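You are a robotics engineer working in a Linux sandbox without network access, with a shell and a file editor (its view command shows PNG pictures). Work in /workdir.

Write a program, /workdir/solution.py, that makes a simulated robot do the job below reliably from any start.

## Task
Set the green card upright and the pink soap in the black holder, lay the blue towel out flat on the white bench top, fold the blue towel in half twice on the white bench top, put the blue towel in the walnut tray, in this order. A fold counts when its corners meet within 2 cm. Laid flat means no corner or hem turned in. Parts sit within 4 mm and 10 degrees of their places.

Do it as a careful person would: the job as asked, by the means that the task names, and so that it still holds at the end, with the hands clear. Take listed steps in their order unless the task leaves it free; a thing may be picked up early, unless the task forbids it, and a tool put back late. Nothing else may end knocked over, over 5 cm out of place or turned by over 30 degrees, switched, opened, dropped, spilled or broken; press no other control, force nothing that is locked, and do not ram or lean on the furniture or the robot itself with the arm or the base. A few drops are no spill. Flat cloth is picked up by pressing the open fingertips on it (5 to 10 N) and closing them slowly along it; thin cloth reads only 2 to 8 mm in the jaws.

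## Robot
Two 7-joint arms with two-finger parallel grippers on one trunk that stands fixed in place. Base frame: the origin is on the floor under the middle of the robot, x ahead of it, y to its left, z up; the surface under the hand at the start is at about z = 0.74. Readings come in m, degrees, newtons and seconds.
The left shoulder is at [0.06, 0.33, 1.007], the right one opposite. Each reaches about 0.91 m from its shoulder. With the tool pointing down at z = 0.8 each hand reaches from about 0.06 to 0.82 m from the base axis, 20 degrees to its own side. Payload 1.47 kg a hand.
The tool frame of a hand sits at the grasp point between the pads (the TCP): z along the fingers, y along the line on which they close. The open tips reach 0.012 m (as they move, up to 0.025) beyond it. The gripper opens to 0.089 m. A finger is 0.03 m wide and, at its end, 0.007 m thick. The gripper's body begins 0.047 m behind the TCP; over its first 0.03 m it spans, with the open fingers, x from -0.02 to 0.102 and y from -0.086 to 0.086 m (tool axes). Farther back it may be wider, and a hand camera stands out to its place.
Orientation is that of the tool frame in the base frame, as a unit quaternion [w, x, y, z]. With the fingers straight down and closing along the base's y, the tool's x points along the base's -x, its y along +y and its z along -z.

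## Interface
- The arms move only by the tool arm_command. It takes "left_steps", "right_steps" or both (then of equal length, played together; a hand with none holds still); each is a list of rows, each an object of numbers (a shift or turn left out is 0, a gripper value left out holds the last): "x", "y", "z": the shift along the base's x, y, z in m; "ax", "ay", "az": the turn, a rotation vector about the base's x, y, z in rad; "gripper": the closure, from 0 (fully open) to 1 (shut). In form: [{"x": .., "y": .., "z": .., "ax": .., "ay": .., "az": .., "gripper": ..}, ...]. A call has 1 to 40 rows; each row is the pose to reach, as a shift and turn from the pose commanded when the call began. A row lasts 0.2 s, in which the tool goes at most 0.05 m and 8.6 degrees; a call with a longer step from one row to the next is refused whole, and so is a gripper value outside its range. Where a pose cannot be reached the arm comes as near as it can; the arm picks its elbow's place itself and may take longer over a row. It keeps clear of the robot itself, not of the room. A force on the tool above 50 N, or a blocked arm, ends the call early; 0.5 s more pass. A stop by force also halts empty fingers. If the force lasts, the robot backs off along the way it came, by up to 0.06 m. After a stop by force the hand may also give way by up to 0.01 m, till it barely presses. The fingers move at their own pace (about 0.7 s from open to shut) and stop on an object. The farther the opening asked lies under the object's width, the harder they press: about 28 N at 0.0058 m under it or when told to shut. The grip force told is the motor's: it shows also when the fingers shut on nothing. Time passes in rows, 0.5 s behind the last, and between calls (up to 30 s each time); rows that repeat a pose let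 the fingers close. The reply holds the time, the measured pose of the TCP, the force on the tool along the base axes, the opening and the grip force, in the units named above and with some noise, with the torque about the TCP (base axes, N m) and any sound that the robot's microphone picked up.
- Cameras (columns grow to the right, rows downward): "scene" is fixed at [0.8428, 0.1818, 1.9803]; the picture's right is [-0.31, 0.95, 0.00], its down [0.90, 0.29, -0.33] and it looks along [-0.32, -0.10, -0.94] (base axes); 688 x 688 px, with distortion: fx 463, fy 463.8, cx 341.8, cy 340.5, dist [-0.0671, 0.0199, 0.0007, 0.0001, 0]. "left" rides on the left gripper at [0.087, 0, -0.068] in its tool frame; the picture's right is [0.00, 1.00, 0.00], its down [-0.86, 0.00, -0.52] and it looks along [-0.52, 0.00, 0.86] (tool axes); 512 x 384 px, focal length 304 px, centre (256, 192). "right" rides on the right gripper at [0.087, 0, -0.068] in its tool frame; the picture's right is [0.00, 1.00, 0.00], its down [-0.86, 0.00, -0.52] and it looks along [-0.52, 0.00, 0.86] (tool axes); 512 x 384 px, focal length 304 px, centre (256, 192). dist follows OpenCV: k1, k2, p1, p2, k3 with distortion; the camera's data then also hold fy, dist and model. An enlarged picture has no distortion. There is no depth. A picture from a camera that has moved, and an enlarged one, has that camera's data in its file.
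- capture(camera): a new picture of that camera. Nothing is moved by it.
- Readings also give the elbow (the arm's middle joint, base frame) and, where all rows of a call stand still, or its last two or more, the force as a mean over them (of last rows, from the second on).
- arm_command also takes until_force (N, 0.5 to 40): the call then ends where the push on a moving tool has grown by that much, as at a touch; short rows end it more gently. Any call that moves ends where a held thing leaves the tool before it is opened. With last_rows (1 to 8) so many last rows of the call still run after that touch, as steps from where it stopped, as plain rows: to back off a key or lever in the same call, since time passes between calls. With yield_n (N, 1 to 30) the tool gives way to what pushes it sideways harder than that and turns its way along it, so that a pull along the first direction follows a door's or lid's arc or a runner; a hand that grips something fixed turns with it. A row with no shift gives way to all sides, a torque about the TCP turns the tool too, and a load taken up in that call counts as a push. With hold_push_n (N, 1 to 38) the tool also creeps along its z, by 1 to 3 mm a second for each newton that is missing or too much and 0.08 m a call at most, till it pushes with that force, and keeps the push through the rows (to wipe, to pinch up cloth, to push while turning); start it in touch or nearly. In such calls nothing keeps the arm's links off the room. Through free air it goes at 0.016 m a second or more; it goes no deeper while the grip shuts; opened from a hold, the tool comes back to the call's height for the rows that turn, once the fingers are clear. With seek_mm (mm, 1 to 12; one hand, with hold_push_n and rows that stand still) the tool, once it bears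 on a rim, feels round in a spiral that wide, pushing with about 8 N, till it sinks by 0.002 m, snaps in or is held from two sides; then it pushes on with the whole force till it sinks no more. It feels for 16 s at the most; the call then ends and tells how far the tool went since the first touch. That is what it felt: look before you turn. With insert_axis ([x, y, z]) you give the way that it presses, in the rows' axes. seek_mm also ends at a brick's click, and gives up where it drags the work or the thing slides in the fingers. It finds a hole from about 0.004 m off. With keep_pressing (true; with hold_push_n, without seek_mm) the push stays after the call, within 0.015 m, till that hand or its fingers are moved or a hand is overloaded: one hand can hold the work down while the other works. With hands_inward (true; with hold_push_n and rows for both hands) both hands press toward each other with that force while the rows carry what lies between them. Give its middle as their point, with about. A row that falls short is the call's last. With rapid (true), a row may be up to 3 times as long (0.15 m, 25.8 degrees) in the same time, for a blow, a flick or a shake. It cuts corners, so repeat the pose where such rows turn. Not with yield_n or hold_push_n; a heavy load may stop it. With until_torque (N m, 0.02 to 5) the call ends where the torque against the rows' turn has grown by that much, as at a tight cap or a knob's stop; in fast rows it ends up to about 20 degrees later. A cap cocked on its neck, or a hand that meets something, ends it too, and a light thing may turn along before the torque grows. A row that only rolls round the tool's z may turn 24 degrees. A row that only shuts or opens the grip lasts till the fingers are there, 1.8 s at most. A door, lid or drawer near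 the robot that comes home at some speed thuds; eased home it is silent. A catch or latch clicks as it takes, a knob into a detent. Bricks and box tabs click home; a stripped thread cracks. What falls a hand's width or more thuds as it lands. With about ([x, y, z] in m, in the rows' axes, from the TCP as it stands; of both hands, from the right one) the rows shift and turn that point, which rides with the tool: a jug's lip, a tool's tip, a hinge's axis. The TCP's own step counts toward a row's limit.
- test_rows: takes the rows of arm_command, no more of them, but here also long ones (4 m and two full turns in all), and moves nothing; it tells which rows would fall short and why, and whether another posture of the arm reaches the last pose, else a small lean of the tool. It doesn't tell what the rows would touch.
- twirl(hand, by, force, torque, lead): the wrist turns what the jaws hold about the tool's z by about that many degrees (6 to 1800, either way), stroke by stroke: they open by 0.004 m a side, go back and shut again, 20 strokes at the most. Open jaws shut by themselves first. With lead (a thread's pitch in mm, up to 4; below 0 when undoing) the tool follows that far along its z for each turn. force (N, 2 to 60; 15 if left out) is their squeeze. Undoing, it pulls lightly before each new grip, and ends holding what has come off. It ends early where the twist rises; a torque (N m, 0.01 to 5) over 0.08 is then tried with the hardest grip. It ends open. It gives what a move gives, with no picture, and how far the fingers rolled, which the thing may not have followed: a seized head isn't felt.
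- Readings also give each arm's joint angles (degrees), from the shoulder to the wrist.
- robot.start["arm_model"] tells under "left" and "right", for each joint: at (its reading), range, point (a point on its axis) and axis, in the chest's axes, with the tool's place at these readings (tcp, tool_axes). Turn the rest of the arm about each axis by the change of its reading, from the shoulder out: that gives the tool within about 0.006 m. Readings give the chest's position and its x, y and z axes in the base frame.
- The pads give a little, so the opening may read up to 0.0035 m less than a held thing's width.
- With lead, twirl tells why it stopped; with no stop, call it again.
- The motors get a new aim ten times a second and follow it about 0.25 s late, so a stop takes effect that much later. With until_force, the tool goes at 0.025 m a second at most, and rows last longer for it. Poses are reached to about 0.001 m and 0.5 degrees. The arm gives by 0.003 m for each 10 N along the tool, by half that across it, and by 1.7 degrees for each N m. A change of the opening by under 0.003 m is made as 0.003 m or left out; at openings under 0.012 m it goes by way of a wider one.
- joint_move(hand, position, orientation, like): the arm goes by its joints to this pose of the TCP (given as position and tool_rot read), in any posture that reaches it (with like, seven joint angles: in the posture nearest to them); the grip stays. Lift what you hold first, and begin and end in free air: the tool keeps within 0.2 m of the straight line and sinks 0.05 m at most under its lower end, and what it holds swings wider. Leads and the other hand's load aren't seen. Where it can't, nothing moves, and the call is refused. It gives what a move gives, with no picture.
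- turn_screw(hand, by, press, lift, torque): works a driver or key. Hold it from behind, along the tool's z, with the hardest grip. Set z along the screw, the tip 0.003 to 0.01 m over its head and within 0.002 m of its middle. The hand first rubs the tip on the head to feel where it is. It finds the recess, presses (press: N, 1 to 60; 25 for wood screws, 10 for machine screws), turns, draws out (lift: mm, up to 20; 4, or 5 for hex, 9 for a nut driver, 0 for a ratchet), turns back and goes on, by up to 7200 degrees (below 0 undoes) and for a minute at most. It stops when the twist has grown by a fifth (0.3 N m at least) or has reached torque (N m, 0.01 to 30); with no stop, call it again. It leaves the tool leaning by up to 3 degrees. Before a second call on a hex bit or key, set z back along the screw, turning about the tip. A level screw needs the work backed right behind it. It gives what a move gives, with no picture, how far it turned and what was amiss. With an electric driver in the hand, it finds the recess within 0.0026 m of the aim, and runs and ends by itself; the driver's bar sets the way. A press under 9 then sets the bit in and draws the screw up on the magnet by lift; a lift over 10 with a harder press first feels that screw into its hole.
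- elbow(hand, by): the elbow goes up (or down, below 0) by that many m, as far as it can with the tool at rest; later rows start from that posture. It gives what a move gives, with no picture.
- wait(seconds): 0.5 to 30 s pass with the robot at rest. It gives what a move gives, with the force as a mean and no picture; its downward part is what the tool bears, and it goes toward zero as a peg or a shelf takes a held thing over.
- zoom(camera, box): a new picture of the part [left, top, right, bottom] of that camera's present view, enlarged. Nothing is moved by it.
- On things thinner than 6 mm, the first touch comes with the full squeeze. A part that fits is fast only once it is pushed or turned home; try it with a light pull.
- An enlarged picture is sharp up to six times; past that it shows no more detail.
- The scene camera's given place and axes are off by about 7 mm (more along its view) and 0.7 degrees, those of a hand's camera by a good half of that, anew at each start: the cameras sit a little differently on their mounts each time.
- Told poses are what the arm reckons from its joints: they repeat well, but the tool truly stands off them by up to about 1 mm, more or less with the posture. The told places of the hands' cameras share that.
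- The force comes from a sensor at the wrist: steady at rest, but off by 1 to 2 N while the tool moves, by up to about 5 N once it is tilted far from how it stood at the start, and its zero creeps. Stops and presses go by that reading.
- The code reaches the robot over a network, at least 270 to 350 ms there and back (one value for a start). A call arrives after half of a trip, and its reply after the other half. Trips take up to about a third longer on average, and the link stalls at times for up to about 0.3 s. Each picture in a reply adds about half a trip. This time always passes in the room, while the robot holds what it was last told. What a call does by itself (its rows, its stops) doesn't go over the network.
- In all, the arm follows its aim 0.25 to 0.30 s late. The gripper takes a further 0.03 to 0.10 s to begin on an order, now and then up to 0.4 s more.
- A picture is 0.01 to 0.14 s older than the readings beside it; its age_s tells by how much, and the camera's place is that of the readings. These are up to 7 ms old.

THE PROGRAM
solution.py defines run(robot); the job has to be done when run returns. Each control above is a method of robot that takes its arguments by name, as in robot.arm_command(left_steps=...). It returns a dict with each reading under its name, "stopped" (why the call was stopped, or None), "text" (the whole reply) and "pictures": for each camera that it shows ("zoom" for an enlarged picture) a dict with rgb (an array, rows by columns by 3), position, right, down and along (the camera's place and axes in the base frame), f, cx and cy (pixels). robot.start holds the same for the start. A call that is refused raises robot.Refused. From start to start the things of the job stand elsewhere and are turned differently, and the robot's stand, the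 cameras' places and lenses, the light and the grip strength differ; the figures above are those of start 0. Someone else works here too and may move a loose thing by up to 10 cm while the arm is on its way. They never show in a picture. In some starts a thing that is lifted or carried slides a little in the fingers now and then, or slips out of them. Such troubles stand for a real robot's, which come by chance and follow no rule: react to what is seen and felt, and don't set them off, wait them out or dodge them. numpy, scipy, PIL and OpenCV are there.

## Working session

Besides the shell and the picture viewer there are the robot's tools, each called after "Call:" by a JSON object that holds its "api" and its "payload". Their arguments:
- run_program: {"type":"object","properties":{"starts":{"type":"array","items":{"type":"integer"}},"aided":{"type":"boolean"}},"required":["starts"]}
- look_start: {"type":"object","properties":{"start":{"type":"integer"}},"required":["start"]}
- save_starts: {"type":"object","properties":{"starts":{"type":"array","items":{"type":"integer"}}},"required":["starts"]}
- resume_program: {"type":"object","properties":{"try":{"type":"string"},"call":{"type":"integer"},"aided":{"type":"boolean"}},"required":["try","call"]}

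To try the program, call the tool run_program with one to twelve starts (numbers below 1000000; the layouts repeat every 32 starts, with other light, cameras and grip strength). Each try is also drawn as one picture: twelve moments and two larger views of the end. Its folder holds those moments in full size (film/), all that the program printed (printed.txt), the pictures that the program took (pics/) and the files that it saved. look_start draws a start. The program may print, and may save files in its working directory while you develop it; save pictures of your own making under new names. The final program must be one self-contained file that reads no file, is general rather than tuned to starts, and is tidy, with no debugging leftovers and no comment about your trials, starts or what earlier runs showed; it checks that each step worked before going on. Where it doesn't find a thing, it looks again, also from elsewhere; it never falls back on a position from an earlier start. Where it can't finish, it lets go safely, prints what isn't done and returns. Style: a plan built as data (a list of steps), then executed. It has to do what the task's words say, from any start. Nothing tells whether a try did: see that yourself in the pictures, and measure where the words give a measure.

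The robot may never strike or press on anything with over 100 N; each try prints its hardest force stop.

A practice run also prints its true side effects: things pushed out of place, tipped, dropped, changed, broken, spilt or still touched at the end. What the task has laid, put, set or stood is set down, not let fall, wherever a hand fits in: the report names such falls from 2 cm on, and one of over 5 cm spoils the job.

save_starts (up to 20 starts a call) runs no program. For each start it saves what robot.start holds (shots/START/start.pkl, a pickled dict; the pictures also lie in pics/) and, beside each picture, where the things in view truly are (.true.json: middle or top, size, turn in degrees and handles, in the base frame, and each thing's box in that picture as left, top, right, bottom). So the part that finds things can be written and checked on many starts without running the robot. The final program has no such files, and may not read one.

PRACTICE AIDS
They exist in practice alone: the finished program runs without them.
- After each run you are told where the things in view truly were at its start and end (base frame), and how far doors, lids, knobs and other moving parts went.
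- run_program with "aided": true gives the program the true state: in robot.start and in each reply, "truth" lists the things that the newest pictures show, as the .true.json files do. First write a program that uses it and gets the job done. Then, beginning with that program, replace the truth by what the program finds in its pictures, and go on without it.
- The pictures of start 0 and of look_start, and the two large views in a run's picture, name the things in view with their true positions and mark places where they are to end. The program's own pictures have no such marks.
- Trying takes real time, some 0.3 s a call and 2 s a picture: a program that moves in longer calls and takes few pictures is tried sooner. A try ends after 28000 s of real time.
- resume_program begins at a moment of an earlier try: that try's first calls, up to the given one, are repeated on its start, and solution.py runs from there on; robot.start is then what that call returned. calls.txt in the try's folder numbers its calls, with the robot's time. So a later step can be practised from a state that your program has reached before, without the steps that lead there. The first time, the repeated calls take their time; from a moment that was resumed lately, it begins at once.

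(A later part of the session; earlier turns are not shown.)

View /workdir/v/a.png

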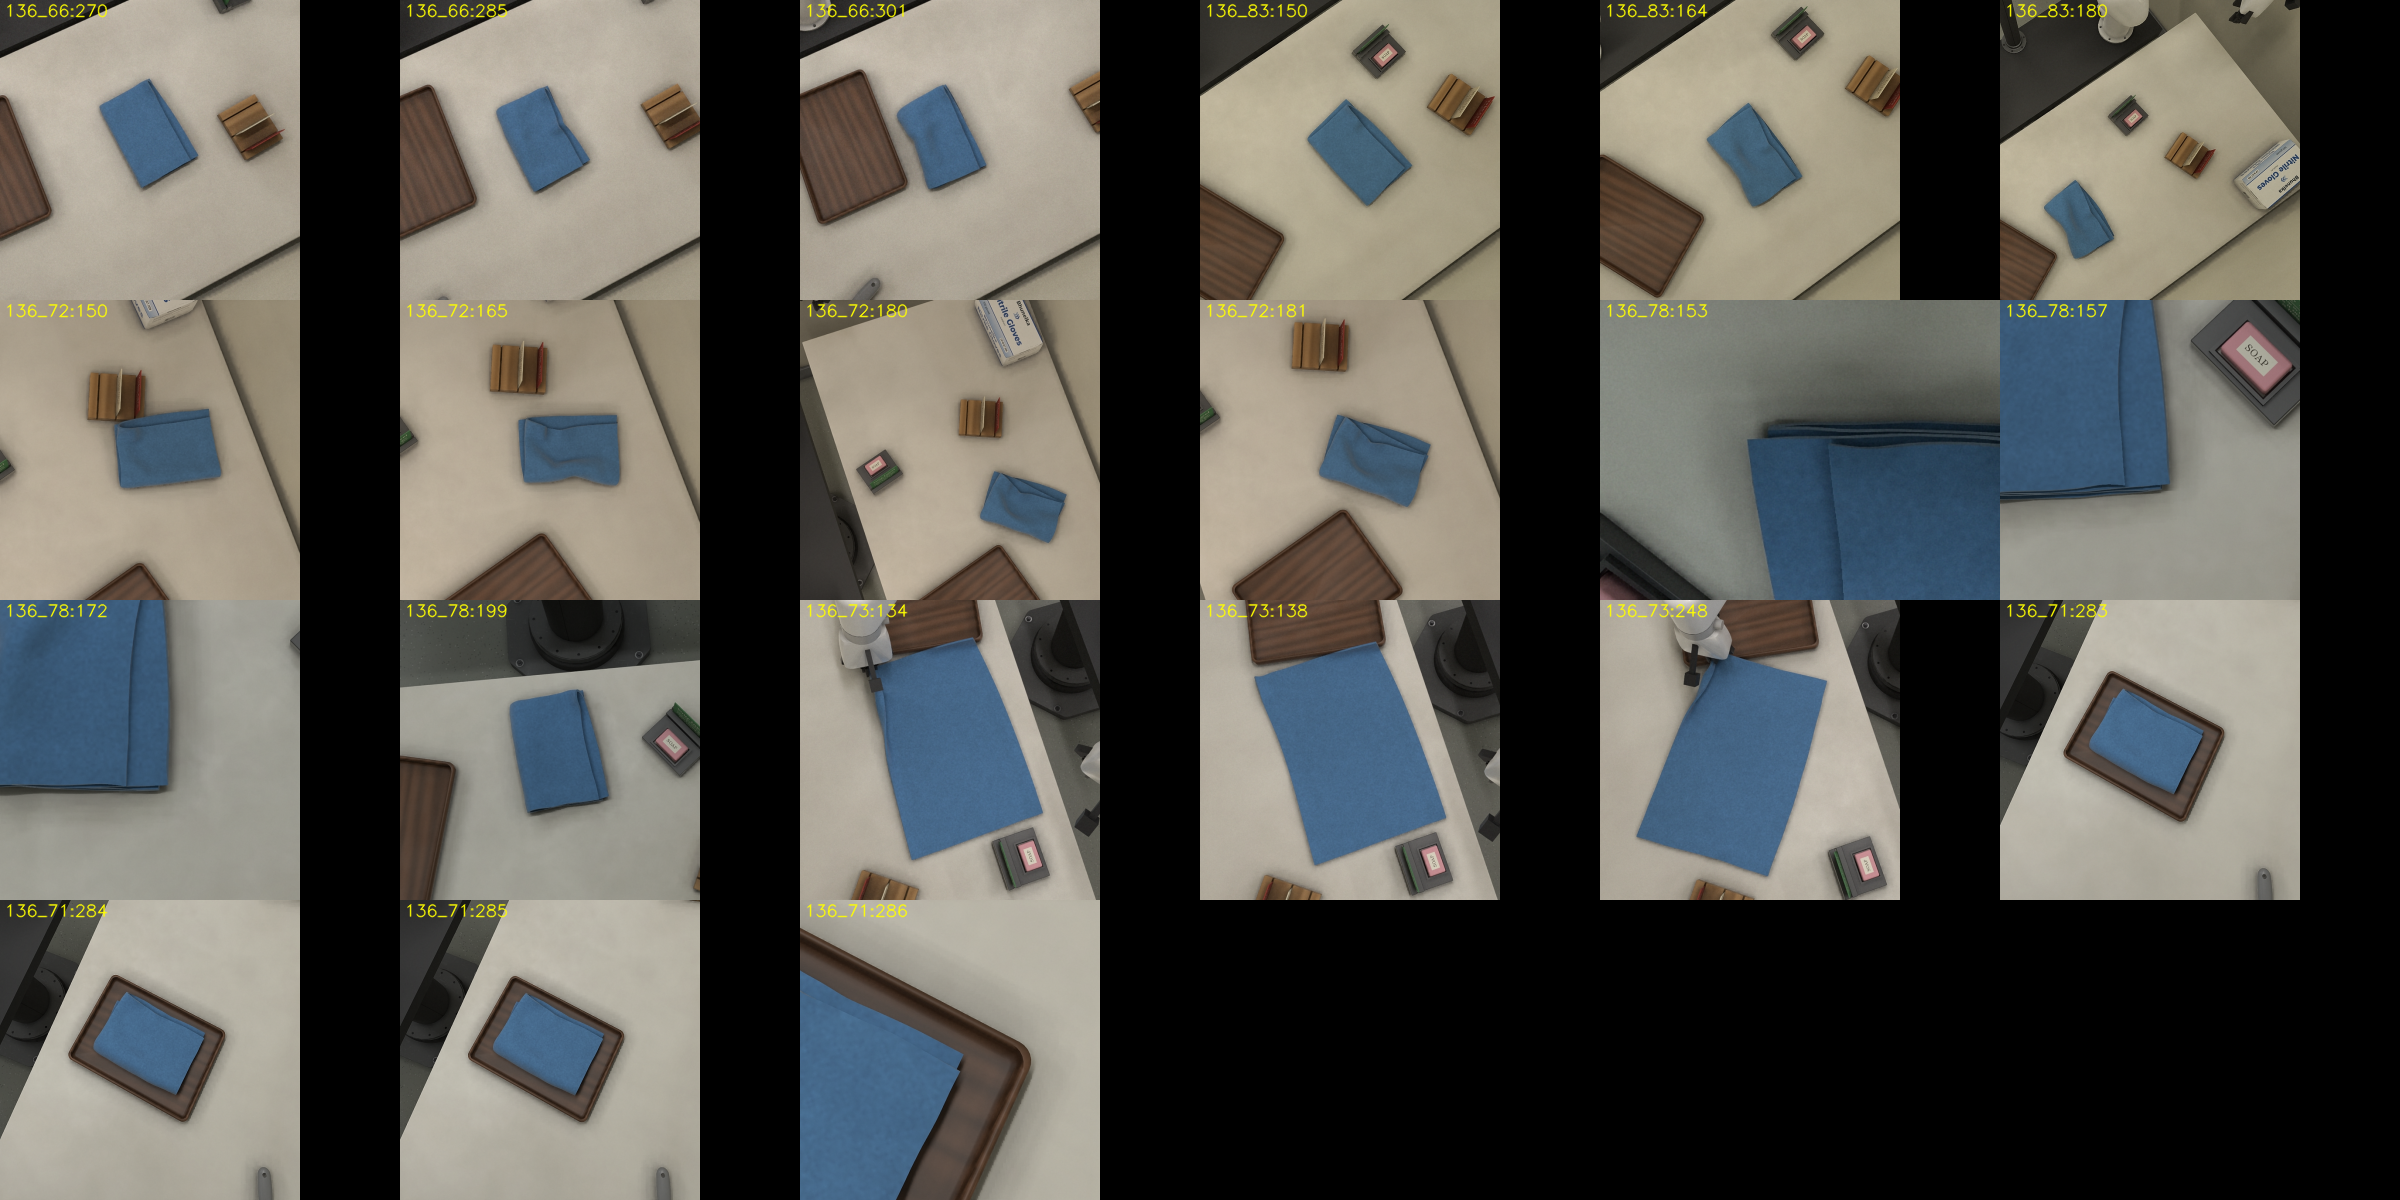

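```bash
cd /workdir; ls; wc -l src/*.py; cat dev.py; cat solution.py
```

```text
build.py
chk.py
dev.py
e1.py
e2.py
ed.py
ev.sh
ex.sh
final.py
lay.py
lg.sh
lg2.sh
mont.py
pc.py
pics
runs
sheet.py
shots
solution.py
src
src_v1
src_v2
start0
t1.py
t10.py
t11.py
t12.py
t13.py
t14.py
t15.py
t2.py
t20.py
t21.py
t22.py
t23.py
t24.py
t25.py
t26.py
t27.py
t28.py
t3.py
t30.py
t31.py
t32.py
t33.py
t4.py
t40.py
t41.py
t42.py
t43.py
t44.py
t45.py
t46.py
t5.py
t50.py
t51.py
t6.py
t7.py
t8.py
t9.py
v
variant
   157 src/a_base.py
   238 src/b_rig.py
   205 src/c_view.py
   211 src/d_shape.py
   122 src/e_outline.py
   192 src/f_station.py
   264 src/g_parts.py
   326 src/h_cloth.py
   210 src/i_flat.py
   287 src/j_fold.py
    70 src/k_plan.py
  2282 total
import glob, os, time, json
for _f in sorted(glob.glob('/workdir/src/*.py')):
    exec(compile(open(_f).read(), _f, 'exec'), globals())
np.set_printoptions(precision=4, suppress=True, linewidth=200)
def truth(r, name):
    st = r.state if hasattr(r,'state') else r
    for t in st.get('truth') or []:
        if t['name']==name: return t
def proj(p, X):
    v=np.asarray(X)-p['position']; return np.array([p['cx']+p['f']*(v@p['right'])/(v@p['along']), p['cy']+p['f']*(v@p['down'])/(v@p['along'])])
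def szoom(rig, X, half=0.25):
    p=rig.robot.start['pictures']['scene'] if 'scene' in rig.robot.start['pictures'] else None
    if p is None:
        p=rig.call('capture',camera='scene')['pictures']['scene']; rig.robot.start['pictures']['scene']=p
    u,w=proj(p,X); s=half*p['f']/((np.asarray(X)-p['position'])@p['along'])
    return rig.call('zoom',camera='scene',box=[int(max(u-s,0)),int(max(w-s,0)),int(min(u+s,688)),int(min(w+s,688))])
def log(*a):
    print(*a,file=open('log.txt','a'))
def show(rig, tag):
    s=rig.state
    log(f"[{s['clock']:.1f} rt{time.time()-T0:.0f}] {tag} {(s.get('stopped') or '')[:70]}", *[f"{h[0]}: p={rig.position(h).round(3)} F={rig.force(h)} o={rig.opening(h)}" for h in HANDS])
T0=time.time()

def xpinch(rig, poses, force=6, opening=0.04, n=2):
    rig.move({h:[p.but(z=max(p.position[2]+0.05,0.83),opening=opening),p] for h,p in poses.items()})
    P={h:p.but(z=0.748) for h,p in poses.items()}
    rig.move({h:[p] for h,p in P.items()},speed=0.1)
    P={h:rig.pose(h) for h in poses}
    rig.play({h:[p]*3+[p.but(opening=o) for o in np.linspace(opening,0,n+1)[1:]] for h,p in P.items()},hold_push_n=force); show(rig,'pinched')
def near_heading(rig,h,pos,hd):
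    az=rig.chain[h].azimuth(pos); return az+wrap(hd-az,180)
def park(rig):
    rig.move({'left':[Pose([0.25,0.55,1.0],45,opening=0.04)],'right':[Pose([0.25,-0.55,1.0],-45,opening=0.04)]})
def tc(rig):
    t=truth(rig,'blue towel'); C=np.array(t['own_corners']); log('  corners',C.tolist(),'open',t['lies_open'],'top',t['top_z'],'edges',np.linalg.norm(C-np.roll(C,-1,0),axis=1).round(3)); return C
def variant():
    n=int(open('/workdir/variant').read()); open('/workdir/variant','w').write(str(n+1)); log('variant',n); return n
def look(rig,half=0.3):
    c=truth(rig,'blue towel')['centre']; szoom(rig,c,half); return tc(rig)
def aside(rig,hands=HANDS):
    rig.move({h:[Pose([0.30,0.42*(1 if h=='left' else -1),0.95],rig.pose(h).heading,opening=0.04)] for h in hands})

def autolean(rig,h,p):
    d=np.asarray(p)-rig.chain[h].shoulder; r=np.linalg.norm(d[:2])
    for l in np.radians(np.arange(0,62,2)):
        if math.hypot(r-0.272*math.sin(l)-0.076*math.cos(l), d[2]+0.272*math.cos(l)-0.076*math.sin(l))<0.62: break
    return unit(d[:2])*math.degrees(l)
def xfold(rig,src,dst,opening=0.04,inset=0.014,short=0.047,peak=0.35,zend=0.755,lean0=0):
    P={}; d={}
    for h in src:
        d[h]=unit(dst[h]-src[h]); p=at_height(src[h]+d[h]*inset,0.78)
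        hd=near_heading(rig,h,p,angle_of(d[h])+90)
        P[h]=Pose(p,hd,direction(hd)*(lean0.get(h,0) if lean0 else 0))
    xpinch(rig,P,opening=opening)
    way={}
    for h in src:
        a=P[h].position[:2]; b=dst[h]-d[h]*short; L=np.linalg.norm(b-a)
        pts=[at_height(a+(b-a)*(0.5*(1-np.cos(t))/2+0.5*t/np.pi),0.745+(zend-0.745)*t/np.pi+peak*L*np.sin(t)) for t in np.linspace(0,np.pi,9)[1:]]
        way[h]=[P[h].but(position=q,lean=autolean(rig,h,q)) for q in pts]
    rig.move(way,speed=0.15); show(rig,'over'); look(rig,0.25)
    rig.move({h:[rig.pose(h).but(opening=0.04)]+[rig.pose(h).but(z=0.88,lean=autolean(rig,h,rig.pose(h).but(z=0.88).position))] for h in src},speed=0.2); show(rig,'released')
    aside(rig,list(src))
def epinch(rig,h,edge,d,force,opening,tilt,gap=0.003,z=0.752,sweep=0.0):
    p=at_height(edge+d*(opening/2-gap),z); P=Pose(p,near_heading(rig,h,p,angle_of(d)+90),d*tilt)
    rig.move({h:[P.but(z=0.81,opening=opening),P]})
    rig.play({h:[P]*4+[P.but(opening=opening*(1-s),shift=at_height(d*sweep*s,0)) for s in (0.33,0.67,1)]+[P.but(opening=0,shift=at_height(d*sweep,0))]},hold_push_n=force)
    show(rig,f'pinch F{force} o{opening} t{tilt} g{gap} s{sweep}')
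    return P
def fold2(rig,h,src,dst,mode,opening=0.05,F=10,short=0.06,peak=0.45,zend=0.775,endlean=0,inset=None):
    d=unit(dst-src)
    p=at_height(src+d*(inset if inset is not None else opening/2+0.002 if mode=='A' else 0.018),0.752)
    P=Pose(p,near_heading(rig,h,p,angle_of(d)+(90 if mode=='A' else 0)))
    rig.move({h:[P.but(z=0.83,opening=opening),P]})
    rig.play({h:[P]*4+[P.but(opening=opening*s) for s in (0.5,0)]},hold_push_n=F); show(rig,'pinched')
    a=p[:2]; b=dst-d*short; L=np.linalg.norm(b-a)
    ts=np.linspace(0,np.pi,9)[1:]
    pts=[at_height(a+(b-a)*(0.5*(1-np.cos(t))/2+0.5*t/np.pi),0.748+(zend-0.748)*t/np.pi+peak*L*np.sin(t)) for t in ts]
    rig.move({h:[P.but(position=q,lean=autolean(rig,h,q)-d*endlean*t/np.pi) for q,t in zip(pts,ts)]},speed=0.15); show(rig,'over'); rig.call('capture',camera=h); tc(rig)
    Q=rig.pose(h)
    rig.move({h:[Q.but(opening=0.06),Q.but(z=0.88,lean=autolean(rig,h,Q.but(z=0.88).position))]},speed=0.2)
    aside(rig,[h])

def hzoom(rig,h,X,half):
    A=rig.tool(h).axes; pos=rig.tool(h).origin+A@[0.087,0,-0.068]
    p=dict(position=pos,right=A@[0,1,0],down=A@[-0.857,0,-0.515],along=A@[-0.515,0,0.857],f=304,cx=256,cy=192)
    u,w=proj(p,X); s=half*304/((np.asarray(X)-pos)@p['along'])
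    u=np.clip(u,s,512-s); w=np.clip(w,0.75*s,384-0.75*s)
    return rig.call('zoom',camera=h,box=[int(u-s),int(w-0.75*s),int(u+s),int(w+0.75*s)])

def spread(C):
    return np.linalg.norm(C[:,None,:2]-C[None,:,:2],axis=2).max().round(4)
def press_close(rig,P,F,op):
    Q={h:rig.pose(h) for h in P}
    rig.play({h:[q]*5+[q.but(opening=op*s) for s in (0.75,0.5,0.25,0)] for h,q in Q.items()},hold_push_n=F); show(rig,'pinched')
def arc(a,b,z0,z1,peak,n=8):
    L=np.linalg.norm(b-a); ts=np.linspace(0,np.pi,n+1)[1:]
    return [at_height(a+(b-a)*(0.5*(1-np.cos(t))/2+0.5*t/np.pi),z0+(z1-z0)*t/np.pi+peak*L*np.sin(t)) for t in ts], ts/np.pi
def rot2(a): return np.array([[np.cos(np.radians(a)),-np.sin(np.radians(a))],[np.sin(np.radians(a)),np.cos(np.radians(a))]])
def offs(rig,ref):
    t=truth(rig,'blue towel'); C=np.array(t['own_corners'])[:,:2]; Q=np.array(t['corners'])[:,:2]
    E=Q-np.roll(Q,1,0); a=np.degrees(np.angle(np.sum(np.linalg.norm(E,axis=1)*np.exp(4j*np.arctan2(E[:,1],E[:,0]))))/4); a=ref+wrap(a-ref,90)
    o=(C-C.mean(0))@rot2(a)*1000
    log('  offs',o.round(0).astype(int).tolist(),'ang',round(a),'spread',spread(C),'open',t['lies_open'],'top',t['top_z'],'centre',t['centre']); return o
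def apinch(rig,P,d,op,w,F,n=8):
    Q={h:rig.pose(h) for h in P}; D={h:at_height(d[h] if isinstance(d,dict) else d,0) for h in P}
    rig.play({h:[q]*6+[q.but(opening=op-(op-w)*s,shift=D[h]*(op-w)*s/2) for s in np.linspace(0,1,n+1)[1:]]+[q.but(opening=0,shift=D[h]*(op-w)/2)] for h,q in Q.items()},hold_push_n=F); show(rig,'pinched')
def fit(rig,h,p): return p.but(lean=autolean(rig,h,p.position),opening=p.opening)
def home(rig,hands=HANDS):
    for h in hands:
        s=1 if h=='left' else -1
        P=Pose([0.30,0.52*s,1.0],38*s); q=rig.chain[h].solve(P.tcp,P.axes)
        x,y,z,w=Rotation.from_matrix(P.axes).as_quat()
        try: rig.call('joint_move',hand=h,position=P.tcp.tolist(),orientation=[w,x,y,z],like=np.degrees(q).tolist())
        except rig.robot.Refused as e: log('refused',e)
        log('home',h,rig.state['clock'],rig.joints(h),rig.state['stopped'])

import pickle, traceback
_call=Rig.call
def _counted(self,control,**a):
    r=_call(self,control,**a); self.n=getattr(self,'n',0)+1
    if control=='arm_command' and ('short' in r['text'] or 'not reach' in r['text']): log('   TEXT',self.n,r['text'][:300].replace('\n',' '))
    return r
Rig.call=_counted
SHAPES={s.name:s for s in (HOLDER,CARD,SOAP,TRAY)}
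def checkpoint(st,tag='',extra=None):
    n=st.rig.n; log(f'[{st.rig.state["clock"]:.0f} rt{time.time()-T0:.0f}] CK {n} {tag}')
    pickle.dump(dict(n=n,pics=st.pics,mount={h:(f.origin,f.axes) for h,f in st.eyes.mount.items()},cast=st.eyes.cast,offset=st.eyes.offset,low=st.bench.low,
        things={s.name:(f.origin,f.axes) for s,f in st.things.items()},held={h:(s.name,g.origin,g.axes) for h,(s,g) in st.held.items()},clutter=st.clutter,heap=st.heap,extra=extra,clock=st.rig.state['clock'],tcp=st.rig.tool('left').origin),open(f'ck_{n}.pkl','wb'))
def station(robot):
    if robot.start['clock']<0.01:
        st=_Station(robot); st.pics=robot.start['pictures']; st.extra=None; return st,True
    for f in sorted(glob.glob('/workdir/runs/*/ck_*.pkl'),reverse=True):
        if f.split('/')[3].split('_start')[1].split('_')[0]!=os.getcwd().split('_start')[1].split('_')[0]: continue
        d=pickle.load(open(f,'rb'))
        if (CK in f if CK else -0.6<robot.start['clock']-d['clock']<7 and np.linalg.norm(d['tcp']-robot.start['left_position'])<0.003): break
    else: raise Exception('no checkpoint %s'%robot.start['clock'])
    log('resumed',f)
    robot.start['pictures']=d['pics']; st=_Station(robot); st.gauged=set(HANDS); st.pics=d['pics']; st.rig.n=d['n']
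    st.eyes.mount={h:Frame(*v) for h,v in d['mount'].items()}; st.eyes.cast=d['cast']; st.eyes.offset=d['offset']; st.bench.low=d['low']
    st.things={SHAPES[n]:Frame(*v) for n,v in d['things'].items()}; st.held.update({h:(SHAPES[n],Frame(o,a)) for h,(n,o,a) in d['held'].items()})
    st.clutter=d['clutter']; st.heap=d['heap']; st.extra=d['extra']; return st,False
def load(run,n,cam=None):
    f=glob.glob(f'/workdir/runs/{run}/pics/{n:03d}_*.json'); f=[x for x in f if 'true' not in x][0]; p=json.load(open(f)); p['rgb']=cv2.imread(f[:-5]+'.png')[...,::-1]
    v=View(p); ck=sorted(glob.glob(f'/workdir/runs/{run}/ck_*.pkl')) or sorted(glob.glob(f'/workdir/runs/*_start{run.split("start")[1]}/ck_*.pkl'))
    if ck:
        d=pickle.load(open(ck[-1],'rb')); cam=cam or ('scene' if v.position[2]>1.6 else 'left'); v.cast=d['cast'][cam]
        v.position=v.position+(d['offset'][cam] if cam=='scene' else (v.axes@d['mount'][cam][1].T)@d['offset'][cam])
        v.bench=Bench.__new__(Bench); v.bench.low=d['low']
    return v
def dev_parts(F,hand,part,holder):
    T={t['name']:t for t in F.rig.state.get('truth') or []}; tool=F.rig.tool(hand); g=F.station.held[hand][1]
    if part.shape.name in T and HOLDER.name in T:
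        log('   err(tool axes) held',((tool@g).outward(UP*part.shape.size[2]/2)-T[part.shape.name]['centre'])@tool.axes*1000,'holder',(holder.origin+UP*0.015-T[HOLDER.name]['centre'])@tool.axes*1000)
def dev_draw(v,O,C=None,size=400,z=TOP+0.005):
    im=np.ascontiguousarray(O.grid.from_above(v,z)[0][...,::-1]); im=np.clip(im*(200/max(np.percentile(im,90),60)),0,255).astype(np.uint8); im[~O.seen]//=2
    k=size/im.shape[0]; im=cv2.resize(im,None,fx=k,fy=k,interpolation=cv2.INTER_AREA)
    P=lambda p: tuple(np.round(O.grid.index(p)*k).astype(int).tolist())
    for c in O.corners[:5]:
        if c.doubt>7: continue
        col=(0,200,0) if c.doubt<2 else (0,165,255)
        for e,l in zip(c.edges,c.lengths): cv2.line(im,P(c.tip),P(c.tip+e*min(l,0.08)),col,1,cv2.LINE_AA)
        cv2.putText(im,'%.1f'%c.doubt,tuple(np.add(P(c.tip),-c.inward*16+[-12,4]).astype(int).tolist()),0,0.45,(0,0,255),1,cv2.LINE_AA)
    if C is not None:
        for i,c in enumerate(C): cv2.putText(im,str(i),tuple(np.add(P(c),(-4,4)).tolist()),0,0.4,(0,255,255),1,cv2.LINE_AA)
    return im
def dev_truth(c):
    t=truth(c.rig,'blue towel'); return (np.array(t['own_corners']),t['lies_open']) if t and 'own_corners' in t else (None,None)
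def dev_outline(c,view,O):
    C,op=dev_truth(c); n=c.rig.n
    cv2.imwrite(f'o_{n:03d}.png',dev_draw(view,O,C))
    log(f'[{c.rig.state["clock"]:.0f} rt{time.time()-T0:.0f}] look {n} area {O.area/LENGTH/WIDTH:.2f} open {op}',*['| %.1f %s'%(k.doubt,'' if C is None else '#%d d%.0f'%(np.linalg.norm(C[:,:2]-k.tip,axis=1).argmin(),1000*np.linalg.norm(C[:,:2]-k.tip,axis=1).min())) for k in O.corners[:4] if k.doubt<6])
def dev_corner(c,hand,view,O,corner,near):
    C,op=dev_truth(c); n=c.rig.n
    cv2.imwrite(f'c_{n:03d}.png',dev_draw(view,O,C,250))
    if not near: return log('  close',n,hand,'none')
    k=near[0]; log('  close',n,hand,'doubt %.1f moved'%k.doubt,((k.tip-corner.tip)*1000).round(),'' if C is None else '#%d d%.1f'%(np.linalg.norm(C[:,:2]-k.tip,axis=1).argmin(),1000*np.linalg.norm(C[:,:2]-k.tip,axis=1).min()))
def dev_fold(F,tag):
    if tag=='down': F.rig.call('capture',camera=max(F.cloth.holding,key=lambda h:F.rig.position(h)[0]))
    t=truth(F.rig,'blue towel')
    if not t or 'own_corners' not in t: return
    C=np.array(t['own_corners']); R=rot2(F.cloth.yaw); Z=((C[:,2]-TOP)*1000).round().astype(int).tolist(); C=C[:,:2]
    if spread(C)>0.15:
        out=[]
        for a,b in((0,3),(1,2)):
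            lo,hi=(a,b) if Z[a]<Z[b] else (b,a); out.append((((C[lo]@R)[1]),((C[hi]-C[lo])@R*1000).round().astype(int).tolist()))
        log(f'[{F.rig.state["clock"]:.0f} rt{time.time()-T0:.0f}]',tag,'top-base L,R',[o[1] for o in sorted(out,reverse=True)],'z',Z,'open',t['lies_open'])
    else:
        o=np.array(getattr(F,'order',np.argsort(Z))); log(f'[{F.rig.state["clock"]:.0f} rt{time.time()-T0:.0f}]',tag,'layers',((C[o]-C[o[0]])@R*1000).round().astype(int).tolist(),'z',np.array(Z)[o].tolist(),'#',o.tolist(),'SPREAD %.1f'%(spread(C)*1000),'open',t['lies_open'],'top',t['top_z'])
def dev_sheet(F,z,tag):
    K=F.sheet(z); T=np.array([k.tip for k in K]); log('  sides',(np.linalg.norm(T-np.roll(T,-1,0),axis=1)*1000).round(),'yaw %.0f'%F.yaw,T.mean(0).round(3)); dev_fold(F,tag)
X=dict(sweep=0.021,op=0.05,F=8,inset=0.017,tilt=14,end=0,short=0.063,z=0.06,comb=None,nearer=0.005,ahead=0.02,peak=0.35,speed=0.16,first=[np.linspace(0.1, 0.7, 6)],legs=((0.8,0.9,1.0),(1.0,)),top=0.08,tgap=0.008,tF=10,ttilt=14,zc=0.09,lc=14,th=0.015,more=0,path=[(0.15,0.09,14),(0.07,0.09,14),(0,0.03,14)])
def vary(V):
    v=V[variant()%len(V)]; X.update(v); log(v)
def dev_side(F,hand='right'):
    rig=F.rig; t=truth(rig,'blue towel'); C=np.array(t['own_corners']).mean(0); way=direction(F.cloth.yaw)
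    rig.travel({hand:Pose(at_height(C[:2]-across(way)*0.05+way*0.0,TOP+0.07),F.cloth.yaw,opening=0.089)})
    rig.call('capture',camera=hand); rig.rise([hand],TOP+0.14)

_Station=Station
def Station(robot): return station(robot)[0]
BEGIN=None; CK=None
def dev_begin(st,c):
    e=st.extra
    if isinstance(e,dict): c.centre,c.yaw=e['centre'],e['yaw']
    return BEGIN if BEGIN is not None else e['index'] if isinstance(e,dict) else 0
STOP_AT=None; MAXT=1500; MAXBACK=1; _seen=[]
def dev_step(st,c,index,step):
    checkpoint(st,'STEP %d %s'%(index,step.words[:34]),dict(index=index,centre=c.centre,yaw=c.yaw))
    _seen.append(index); back=sum(b<a for a,b in zip(_seen,_seen[1:]))
    if index==STOP_AT or back>MAXBACK or st.rig.state['clock']-st.rig.robot.start['clock']>MAXT: log('STOPPED'); raise Stop()
_run=run
def run(robot):
    try: _run(robot)
    except Stop: pass
def dev_dump(F,tag,view,**k):
    d={a:getattr(view,a) for a in ('rgb','position','axes','focal','centre','dist','size','clear','cast')}
    pickle.dump(dict(view=d,truth=truth(F.rig,'blue towel'),yaw=F.cloth.yaw,**k),open(f'd_{F.rig.n:03d}_{tag}.pkl','wb'))
def dev_after(F,bases):
    if not truth(F.rig,'blue towel'): return
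    for h,b in bases.items():
        if h==max(HANDS,key=lambda h:F.rig.position(h)[0]): dev_dump(F,h,F.eyes.look(h,F.station.level_points(b.tip-0.07,b.tip+0.07,2)),base=b.tip,edges=b.edges)
def dev_measure(F,tips):
    t=truth(F.rig,'blue towel')
    if not t: return
    if t['lies_open']>0.7: return log('  TRUE open',t['lies_open'],'top',t['top_z'])
    dev_fold(F,'TRUE')
def dev_end(st,c,left):
    log(f'[{st.rig.state["clock"]:.0f} rt{time.time()-T0:.0f}] END',[s.words for s in left])
def lay(rig,tag,order=None):
    t=truth(rig,'blue towel'); C=np.array(t['own_corners']); o=np.array(order if order is not None else np.argsort(C[:,2]))
    log(f'[{rig.state["clock"]:.0f} rt{time.time()-T0:.0f}]',tag,'base',(C[o[0],:2]*1000).round(1).tolist(),'rel',((C[o]-C[o[0]])[1:,:2]*1000).round().astype(int).tolist(),'z',((C[o,2]-TOP)*1000).round().astype(int).tolist(),'SPREAD %.1f'%(spread(C)*1000),'top',t['top_z'])
    return C[o]
class Stop(BaseException): pass
def dev_over(F,bases):
    rig=F.rig
    if not truth(rig,'blue towel'): return
    far=max(F.cloth.holding,key=lambda h:rig.position(h)[0]); rig.call('capture',camera=far)
    C=np.array(truth(rig,'blue towel')['own_corners']); R=rot2(F.cloth.yaw); o=np.argsort(C[:,2])
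    if spread(C)<0.15:
        log('  OVER rel',((C[o]-C[o[0]])[1:,:2]@R*1000).round().astype(int).tolist(),'z',((C[o,2]-TOP)*1000).round().astype(int).tolist(),'hands',[((rig.position(h)-C[o[0]])[:2]@R*1000).round().astype(int).tolist() for h in (far,other(far))],"seen",((bases[far].tip-C[o[0],:2])@R*1000).round().tolist(),'base',(C[o[0],:2]*1000).round().tolist(),[rig.opening(h) for h in (far,other(far))])
def fold2_only(robot):
    st,_=station(robot); c=Cloth(st); dev_begin(st,c); F=Folder(c); F.second_fold(); lay(st.rig,'LANDED'); return F
def dev_film(F):
    if X.get('film'): F.rig.call('capture',camera=max(HANDS,key=lambda h:F.rig.position(h)[0]))
def dev_release(F,starts):
    rig=F.rig
    if not X.get('rel'): return
    P={h:rig.pose(h) for h in HANDS}; way=at_height(unit(sum(P[h].position-starts[h].position for h in HANDS)[:2]),0)
    rig.play({h:[p.but(way*f+UP*u,opening=o) for f,u,o in X['rel']] for h,p in P.items()}); F.cloth.holding.clear(); rig.rise(HANDS,TOP+0.14)
def quick2(robot):
    st,_=station(robot); c=Cloth(st); dev_begin(st,c); F=Folder(c); F.second_fold(); lay(st.rig,'LANDED'); return F
def nudge(rig,h,C,d,F,op,tilt,inx=0.025,gap=0.004,n=4):
    # left finger's inner face `gap` beyond the top layer's edge
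    P=Pose(at_height(C[3,:2]+(-inx,gap-op/2),TOP+0.026),0,(0,-tilt),opening=op)
    rig.travel({h:P},TOP+0.06)
    rig.play({h:[P]*3+[P.but((0,d*s/2,0),opening=op-d*s) for s in np.linspace(0,1,n+1)[1:]]+[P.but((0,d/2,0))]},hold_push_n=F); show(rig,'nudged')
    rig.call('capture',camera=h); lay(rig,'held',[3,0,1,2])
    rig.rise([h],TOP+0.09,0.08); rig.call('capture',camera=h); return lay(rig,f'F{F} d{d} op{op} tilt{tilt}',[3,0,1,2])
def worm(rig,h,C,d,F,op,inx=0.025,inset=0.012,n=5):
    P=Pose(at_height(C[3,:2]+(-inx,-inset-op/2),TOP+0.018),0,opening=op)
    rig.travel({h:P},TOP+0.06); S=np.linspace(0,1,n+1)[1:]
    rig.play({h:[P]*4+[P.but((0,d*s/2,0),opening=op-d*s) for s in S]+[P.but((0,d/2+d*s/2,0),opening=op-d+d*s) for s in S]+[P.but((0,d,0))]},hold_push_n=F); show(rig,'wormed')
    rig.call('capture',camera=h); lay(rig,'held',[3,0,1,2])
    rig.rise([h],TOP+0.09,0.08); rig.call('capture',camera=h); return lay(rig,f'worm F{F} d{d} op{op}',[3,0,1,2])
def tug(rig,h,C,d,F,op,inx=0.022,inset=0.01,z=0.04,n=4):
    P=Pose(at_height(C[3,:2]+(-inx,-inset-op/2),TOP+0.018),0,opening=op)
    rig.travel({h:P},TOP+0.06); S=np.linspace(0,1,n+1)[1:]
    rig.play({h:[P]*4+[P.but(opening=op-op*s) for s in S]},hold_push_n=F); show(rig,'pinched')
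    rig.go({h:[P.but(z=TOP+z),P.but((0,d,0),z=TOP+z),P.but((0,d,0),z=TOP+0.028)]},0.05)
    rig.call('capture',camera=h); lay(rig,'held',[3,0,1,2])
    Q=rig.pose(h); rig.play({h:[Q.but((0,op*s/2,0),opening=0.008+op*s) for s in S]})
    rig.rise([h],TOP+0.09,0.08); rig.call('capture',camera=h); return lay(rig,f'tug F{F} d{d} op{op}',[3,0,1,2])
def dev_layers(c,camera,view,corner,z,top,outer):
    t=truth(c.rig,'blue towel'); R=rot2(c.yaw); P=np.vstack([top,outer]); est=((outer-top)@R*1000).round().astype(int).tolist()
    d={a:getattr(view,a) for a in ('rgb','position','axes','focal','centre','dist','size','clear','cast')}
    pickle.dump(dict(view=d,truth=t,yaw=c.yaw,base=corner.tip,inward=corner.inward,z=z),open(f'l_{c.rig.n:03d}_{camera}.pkl','wb'))
    if not t or 'own_corners' not in t: return log('  layers',c.rig.n,camera,'est',est,'%.1f'%(spread(P)*1000))
    C=np.array(t['own_corners']); C=C[np.linalg.norm(C[:,:2]-corner.tip,axis=1)<0.1]; C=C[np.argsort(C[:,2])]
    if len(C): log('  layers',c.rig.n,camera,'est',est,'%.1f'%(spread(P)*1000),'| true',((C[1:,:2]-C[0,:2])@R*1000).round().astype(int).tolist(),'SPREAD %.1f'%(spread(C)*1000),'top err',((top-C[-1,:2])@R*1000).round().astype(int).tolist())
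def held_id(c,hand):
    C,_=dev_truth(c); return int(np.linalg.norm(C-c.rig.position(hand),axis=1).argmin())
def dev_trail(c,O,tag):
    C,op=dev_truth(c)
    if C is None: return
    h,=c.holding; a=held_id(c,h); p=c.rig.position(h)[:2]; out=[]
    for name,i in (('D',a^1),('B',3-a),('C',a^2)):
        near=[k for k in O.corners if np.linalg.norm(k.tip-C[i,:2])<0.018]
        out.append('%s r%.2f z%2.0f in%3.0f %s'%(name,np.linalg.norm(C[i,:2]-p),(C[i,2]-TOP)*1000,1000*np.linalg.norm(O.border-C[i,:2],axis=1).min(),'dbt%4.1f'%near[0].doubt if near else '  -    '))
    log('  TRAIL',c.rig.n,tag,h[0],'#%d'%a,'open %.2f'%op,'q3 %.0f'%c.rig.joints(h)[2],' | '.join(out))
def dev_held(c):
    if not truth(c.rig,'blue towel') and not getattr(c.rig,'aided',False): return
    c.rig.call('capture',camera='scene'); C,_=dev_truth(c)
    if C is None: return
    log('  HELD',*['%s #%d d%.0f o%.1f'%(h[0],held_id(c,h),1000*np.linalg.norm(C-c.rig.position(h),axis=1).min(),1000*c.rig.opening(h)) for h in c.holding])
def flat_only(robot):
    st=_Station(robot); st.pics=robot.start['pictures']; st.rig.aided=True; st.prepare(); c=Cloth(st); S=Spreader(c)
    try: execute2([Step("flat",S.spread,S.lies_flat,12)],st,c)
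    except Stop: pass
def execute2(steps,st,c):
    left=execute(steps,st,c); dev_end(st,c,left)
def dev_held(c):
    if not AIDED: return
    c.rig.call('capture',camera='scene'); C,_=dev_truth(c)
    if C is None: return
    log('  HELD',*['%s #%d d%.0f o%.1f'%(h[0],held_id(c,h),1000*np.linalg.norm(C-c.rig.position(h),axis=1).min(),1000*c.rig.opening(h)) for h in c.holding])
def run(robot):
    global AIDED
    AIDED='truth' in robot.start
    try: _run(robot)
    except Stop: pass
Rig.n=0
def shape4(F):
    o,K=F.cloth.sheet(TOP+0.018); T=np.array([k.tip for k in K]); log('  sides',(np.linalg.norm(T-np.roll(T,-1,0),axis=1)*1000).round(),'filled %.3f'%(o.area/cv2.contourArea(T.astype(np.float32)))); dev_fold(F,'TRUE'); F.rig.call('zoom',camera='scene',box=F.eyes.box('scene',F.station.level_points(T.mean(0)-0.15,T.mean(0)+0.15,2))) if hasattr(F.eyes,'box') else None
def one_hand(robot,hand,d,spring=0.058,z=0.06,twist=0,shift=0.0):
    st,_=station(robot); c=Cloth(st); dev_begin(st,c); F=Folder(c); rig=st.rig
    nl,nr,fr,fl=c.sheet(TOP+0.01)[1]; way=across(direction(c.yaw)); hem=unit(nr.tip-fr.tip); inward=across(-hem)
    mk=lambda k: Pinch(k.tip+d*hem+0.017*inward,hem,tilt=14*inward,height=0.017,sweep=0.021*inward)
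    facing=c.approach(hand,mk(fr))[1]; c.hover({hand:mk(fr)},{hand:facing})
    k=c.close_look(hand,fr,TOP+0.008) or fr
    c.pinch({hand:mk(k)},{hand:facing}); S={hand:rig.pose(hand)}
    base=fl.moved(k.tip-fr.tip+way*0.005); h2=unit(nl.tip-fl.tip)
    aim=lambda b:{hand:at_height(b.tip+(d-0.002+shift)*h2+spring*across(h2),TOP+z)}
    rig.go(F.arch(S,aim(base),np.linspace(0.1,0.7,6),14*way),0.12)
    base=c.close_look(hand,base,TOP+0.01,0.05) or base
    rig.go(F.arch(S,aim(base),(0.8,0.9,1.0),14*way),0.08); dev_fold(F,'over'); szoom(rig,at_height(base.tip,TOP),0.2)
    c.let_go([hand]); c.centre=c.centre+way*WIDTH/4; shape4(F); return F
def held_towel(robot):
    st,_=station(robot); c=Cloth(st); S=Spreader(c); rig=st.rig; S.choose_site()
    yaw=c.edge.__func__.__get__(c)() if False else None
    c.holding.update(left=0,right=0); yaw=c.edge()[1]
    for h in HANDS: c.holding[h]=0 if abs(wrap(rig.pose(h).heading-yaw+90*SIDE[h]))<90 else 180
    log('holding',c.holding,c.edge()); return st,c,S
def both(rig):
    for h in HANDS: rig.call('capture',camera=h)
def landed(robot):
    st,_=station(robot); c=Cloth(st); dev_begin(st,c); c.centre=np.array(truth(st.rig,'blue towel')['centre'][:2]) if truth(st.rig,'blue towel') else None; F=Folder(c)
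    return st,c,F
def state2(F,tag):
    rig=F.rig; rig.call('capture',camera='scene'); t=truth(rig,'blue towel'); C=np.array(t['own_corners']); R=rot2(F.cloth.yaw)
    if not hasattr(F,'order'): F.order=np.argsort(C[:,2])
    o=F.order; log(f'[{rig.state["clock"]:.0f}]',tag,((C[o[1:],:2]-C[o[0],:2])@R*1000).round().astype(int).tolist(),'base',(C[o[0],:2]@R*1000).round().astype(int).tolist(),'z',((C[o,2]-TOP)*1000).round().astype(int).tolist(),'SPREAD %.1f'%(spread(C)*1000),'top',t['top_z'])
def iron(F,hand,corner,z,x0,x1,inx,op=0.0,speed=0.06,lean=0):
    rig=F.rig; along=direction(F.cloth.yaw); way=across(along); p=lambda x:corner.tip-inx*along-x*way
    pin=Pinch(p(x0),-along,op,height=z,tilt=lean*way); fac=F.cloth.approach(hand,pin)[1]; a=F.cloth.pose_for(hand,pin,fac); b=F.cloth.pose_for(hand,Pinch(p(x1),-along,op,height=z,tilt=lean*way),fac)
    rig.travel({hand:a},TOP+0.08); rig.go({hand:[b]},speed); rig.rise([hand],TOP+0.09)
def midfold(F,hands):
    c=F.cloth; rig=F.rig; nl,nr,fr,fl=[k.tip for k in c.sheet(TOP+0.01)[1]]
    t=truth(rig,'blue towel'); C=np.array(t['own_corners'])[:,:2]; err=C.mean(0)-(fl+fr)/2; way=unit(fl-fr); along=-across(way); err=way*(err@way)
    far=(fl+fr)/2+err; near=(nl+nr)/2+err; near=far+along*((near-far)@along); log('err',err*1000,'near off',((nl+nr)/2+err-near)@way*1000)
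    Z=np.array(t['own_corners'])[:,2]; y=C@way; R_=np.argsort(y)[:2]; L_=np.argsort(y)[2:]; R_=R_[np.argsort(-Z[R_])]; L_=L_[np.argsort(Z[L_])]; F.order=np.r_[R_,L_]
    if len(hands)==2: pins={hands[0]:Pinch(near+X['dn']*along+X['off']*way,along,X['op'],X['F'],tilt=X['nl']*along,height=0.014),hands[1]:Pinch(far-X['df']*along+X['off']*way,-along,X['op'],X['F'],height=0.014)}
    else: pins={hands[0]:Pinch(near+X['dn']*along+X['off']*way,-along,X['op'],X['F'],height=0.014)}
    fac={h:c.approach(h,p)[1] for h,p in pins.items()}; c.hover(pins,fac); c.pinch(pins,fac)
    S={h:rig.pose(h) for h in pins}
    P=lambda st:{h:[rig.leaning(h,S[h].but(at_height(way*y,0),z=TOP+z,lean=pins[h].tilt+l*way),along) for y,z,l in st] for h in S}
    rig.go(P(X['up']),0.1); show(rig,'up'); state2(F,'hang')
    rig.go(P(X['lay']),0.08); state2(F,'down'); rig.call('capture',camera=hands[-1])
    c.let_go(list(S),0.06,-X['rs']*at_height(way,0)); state2(F,'LANDED')
def settle(F,stops,back):
    hand,towel=F.take_crease(); path=partial(F.carrying,hand,F.cloth.holding[hand]); bed=towel@Frame.level((0,-back,0),0)
    F.rig.go({hand:path(towel,stops[0])},0.12); state2(F,'  lifted'); F.rig.go({hand:path(bed,stops[1])},0.08); state2(F,'  down'); F.spread_crease(hand,bed); state2(F,'settled')
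def dev_state(F,tag):
    t=truth(F.rig,'blue towel')
    if not t or 'own_corners' not in t: return log('  ',tag)
    dev_fold(F,tag)
exec(open('/workdir/dev.py').read())
MAXT=1300; MAXBACK=1
```

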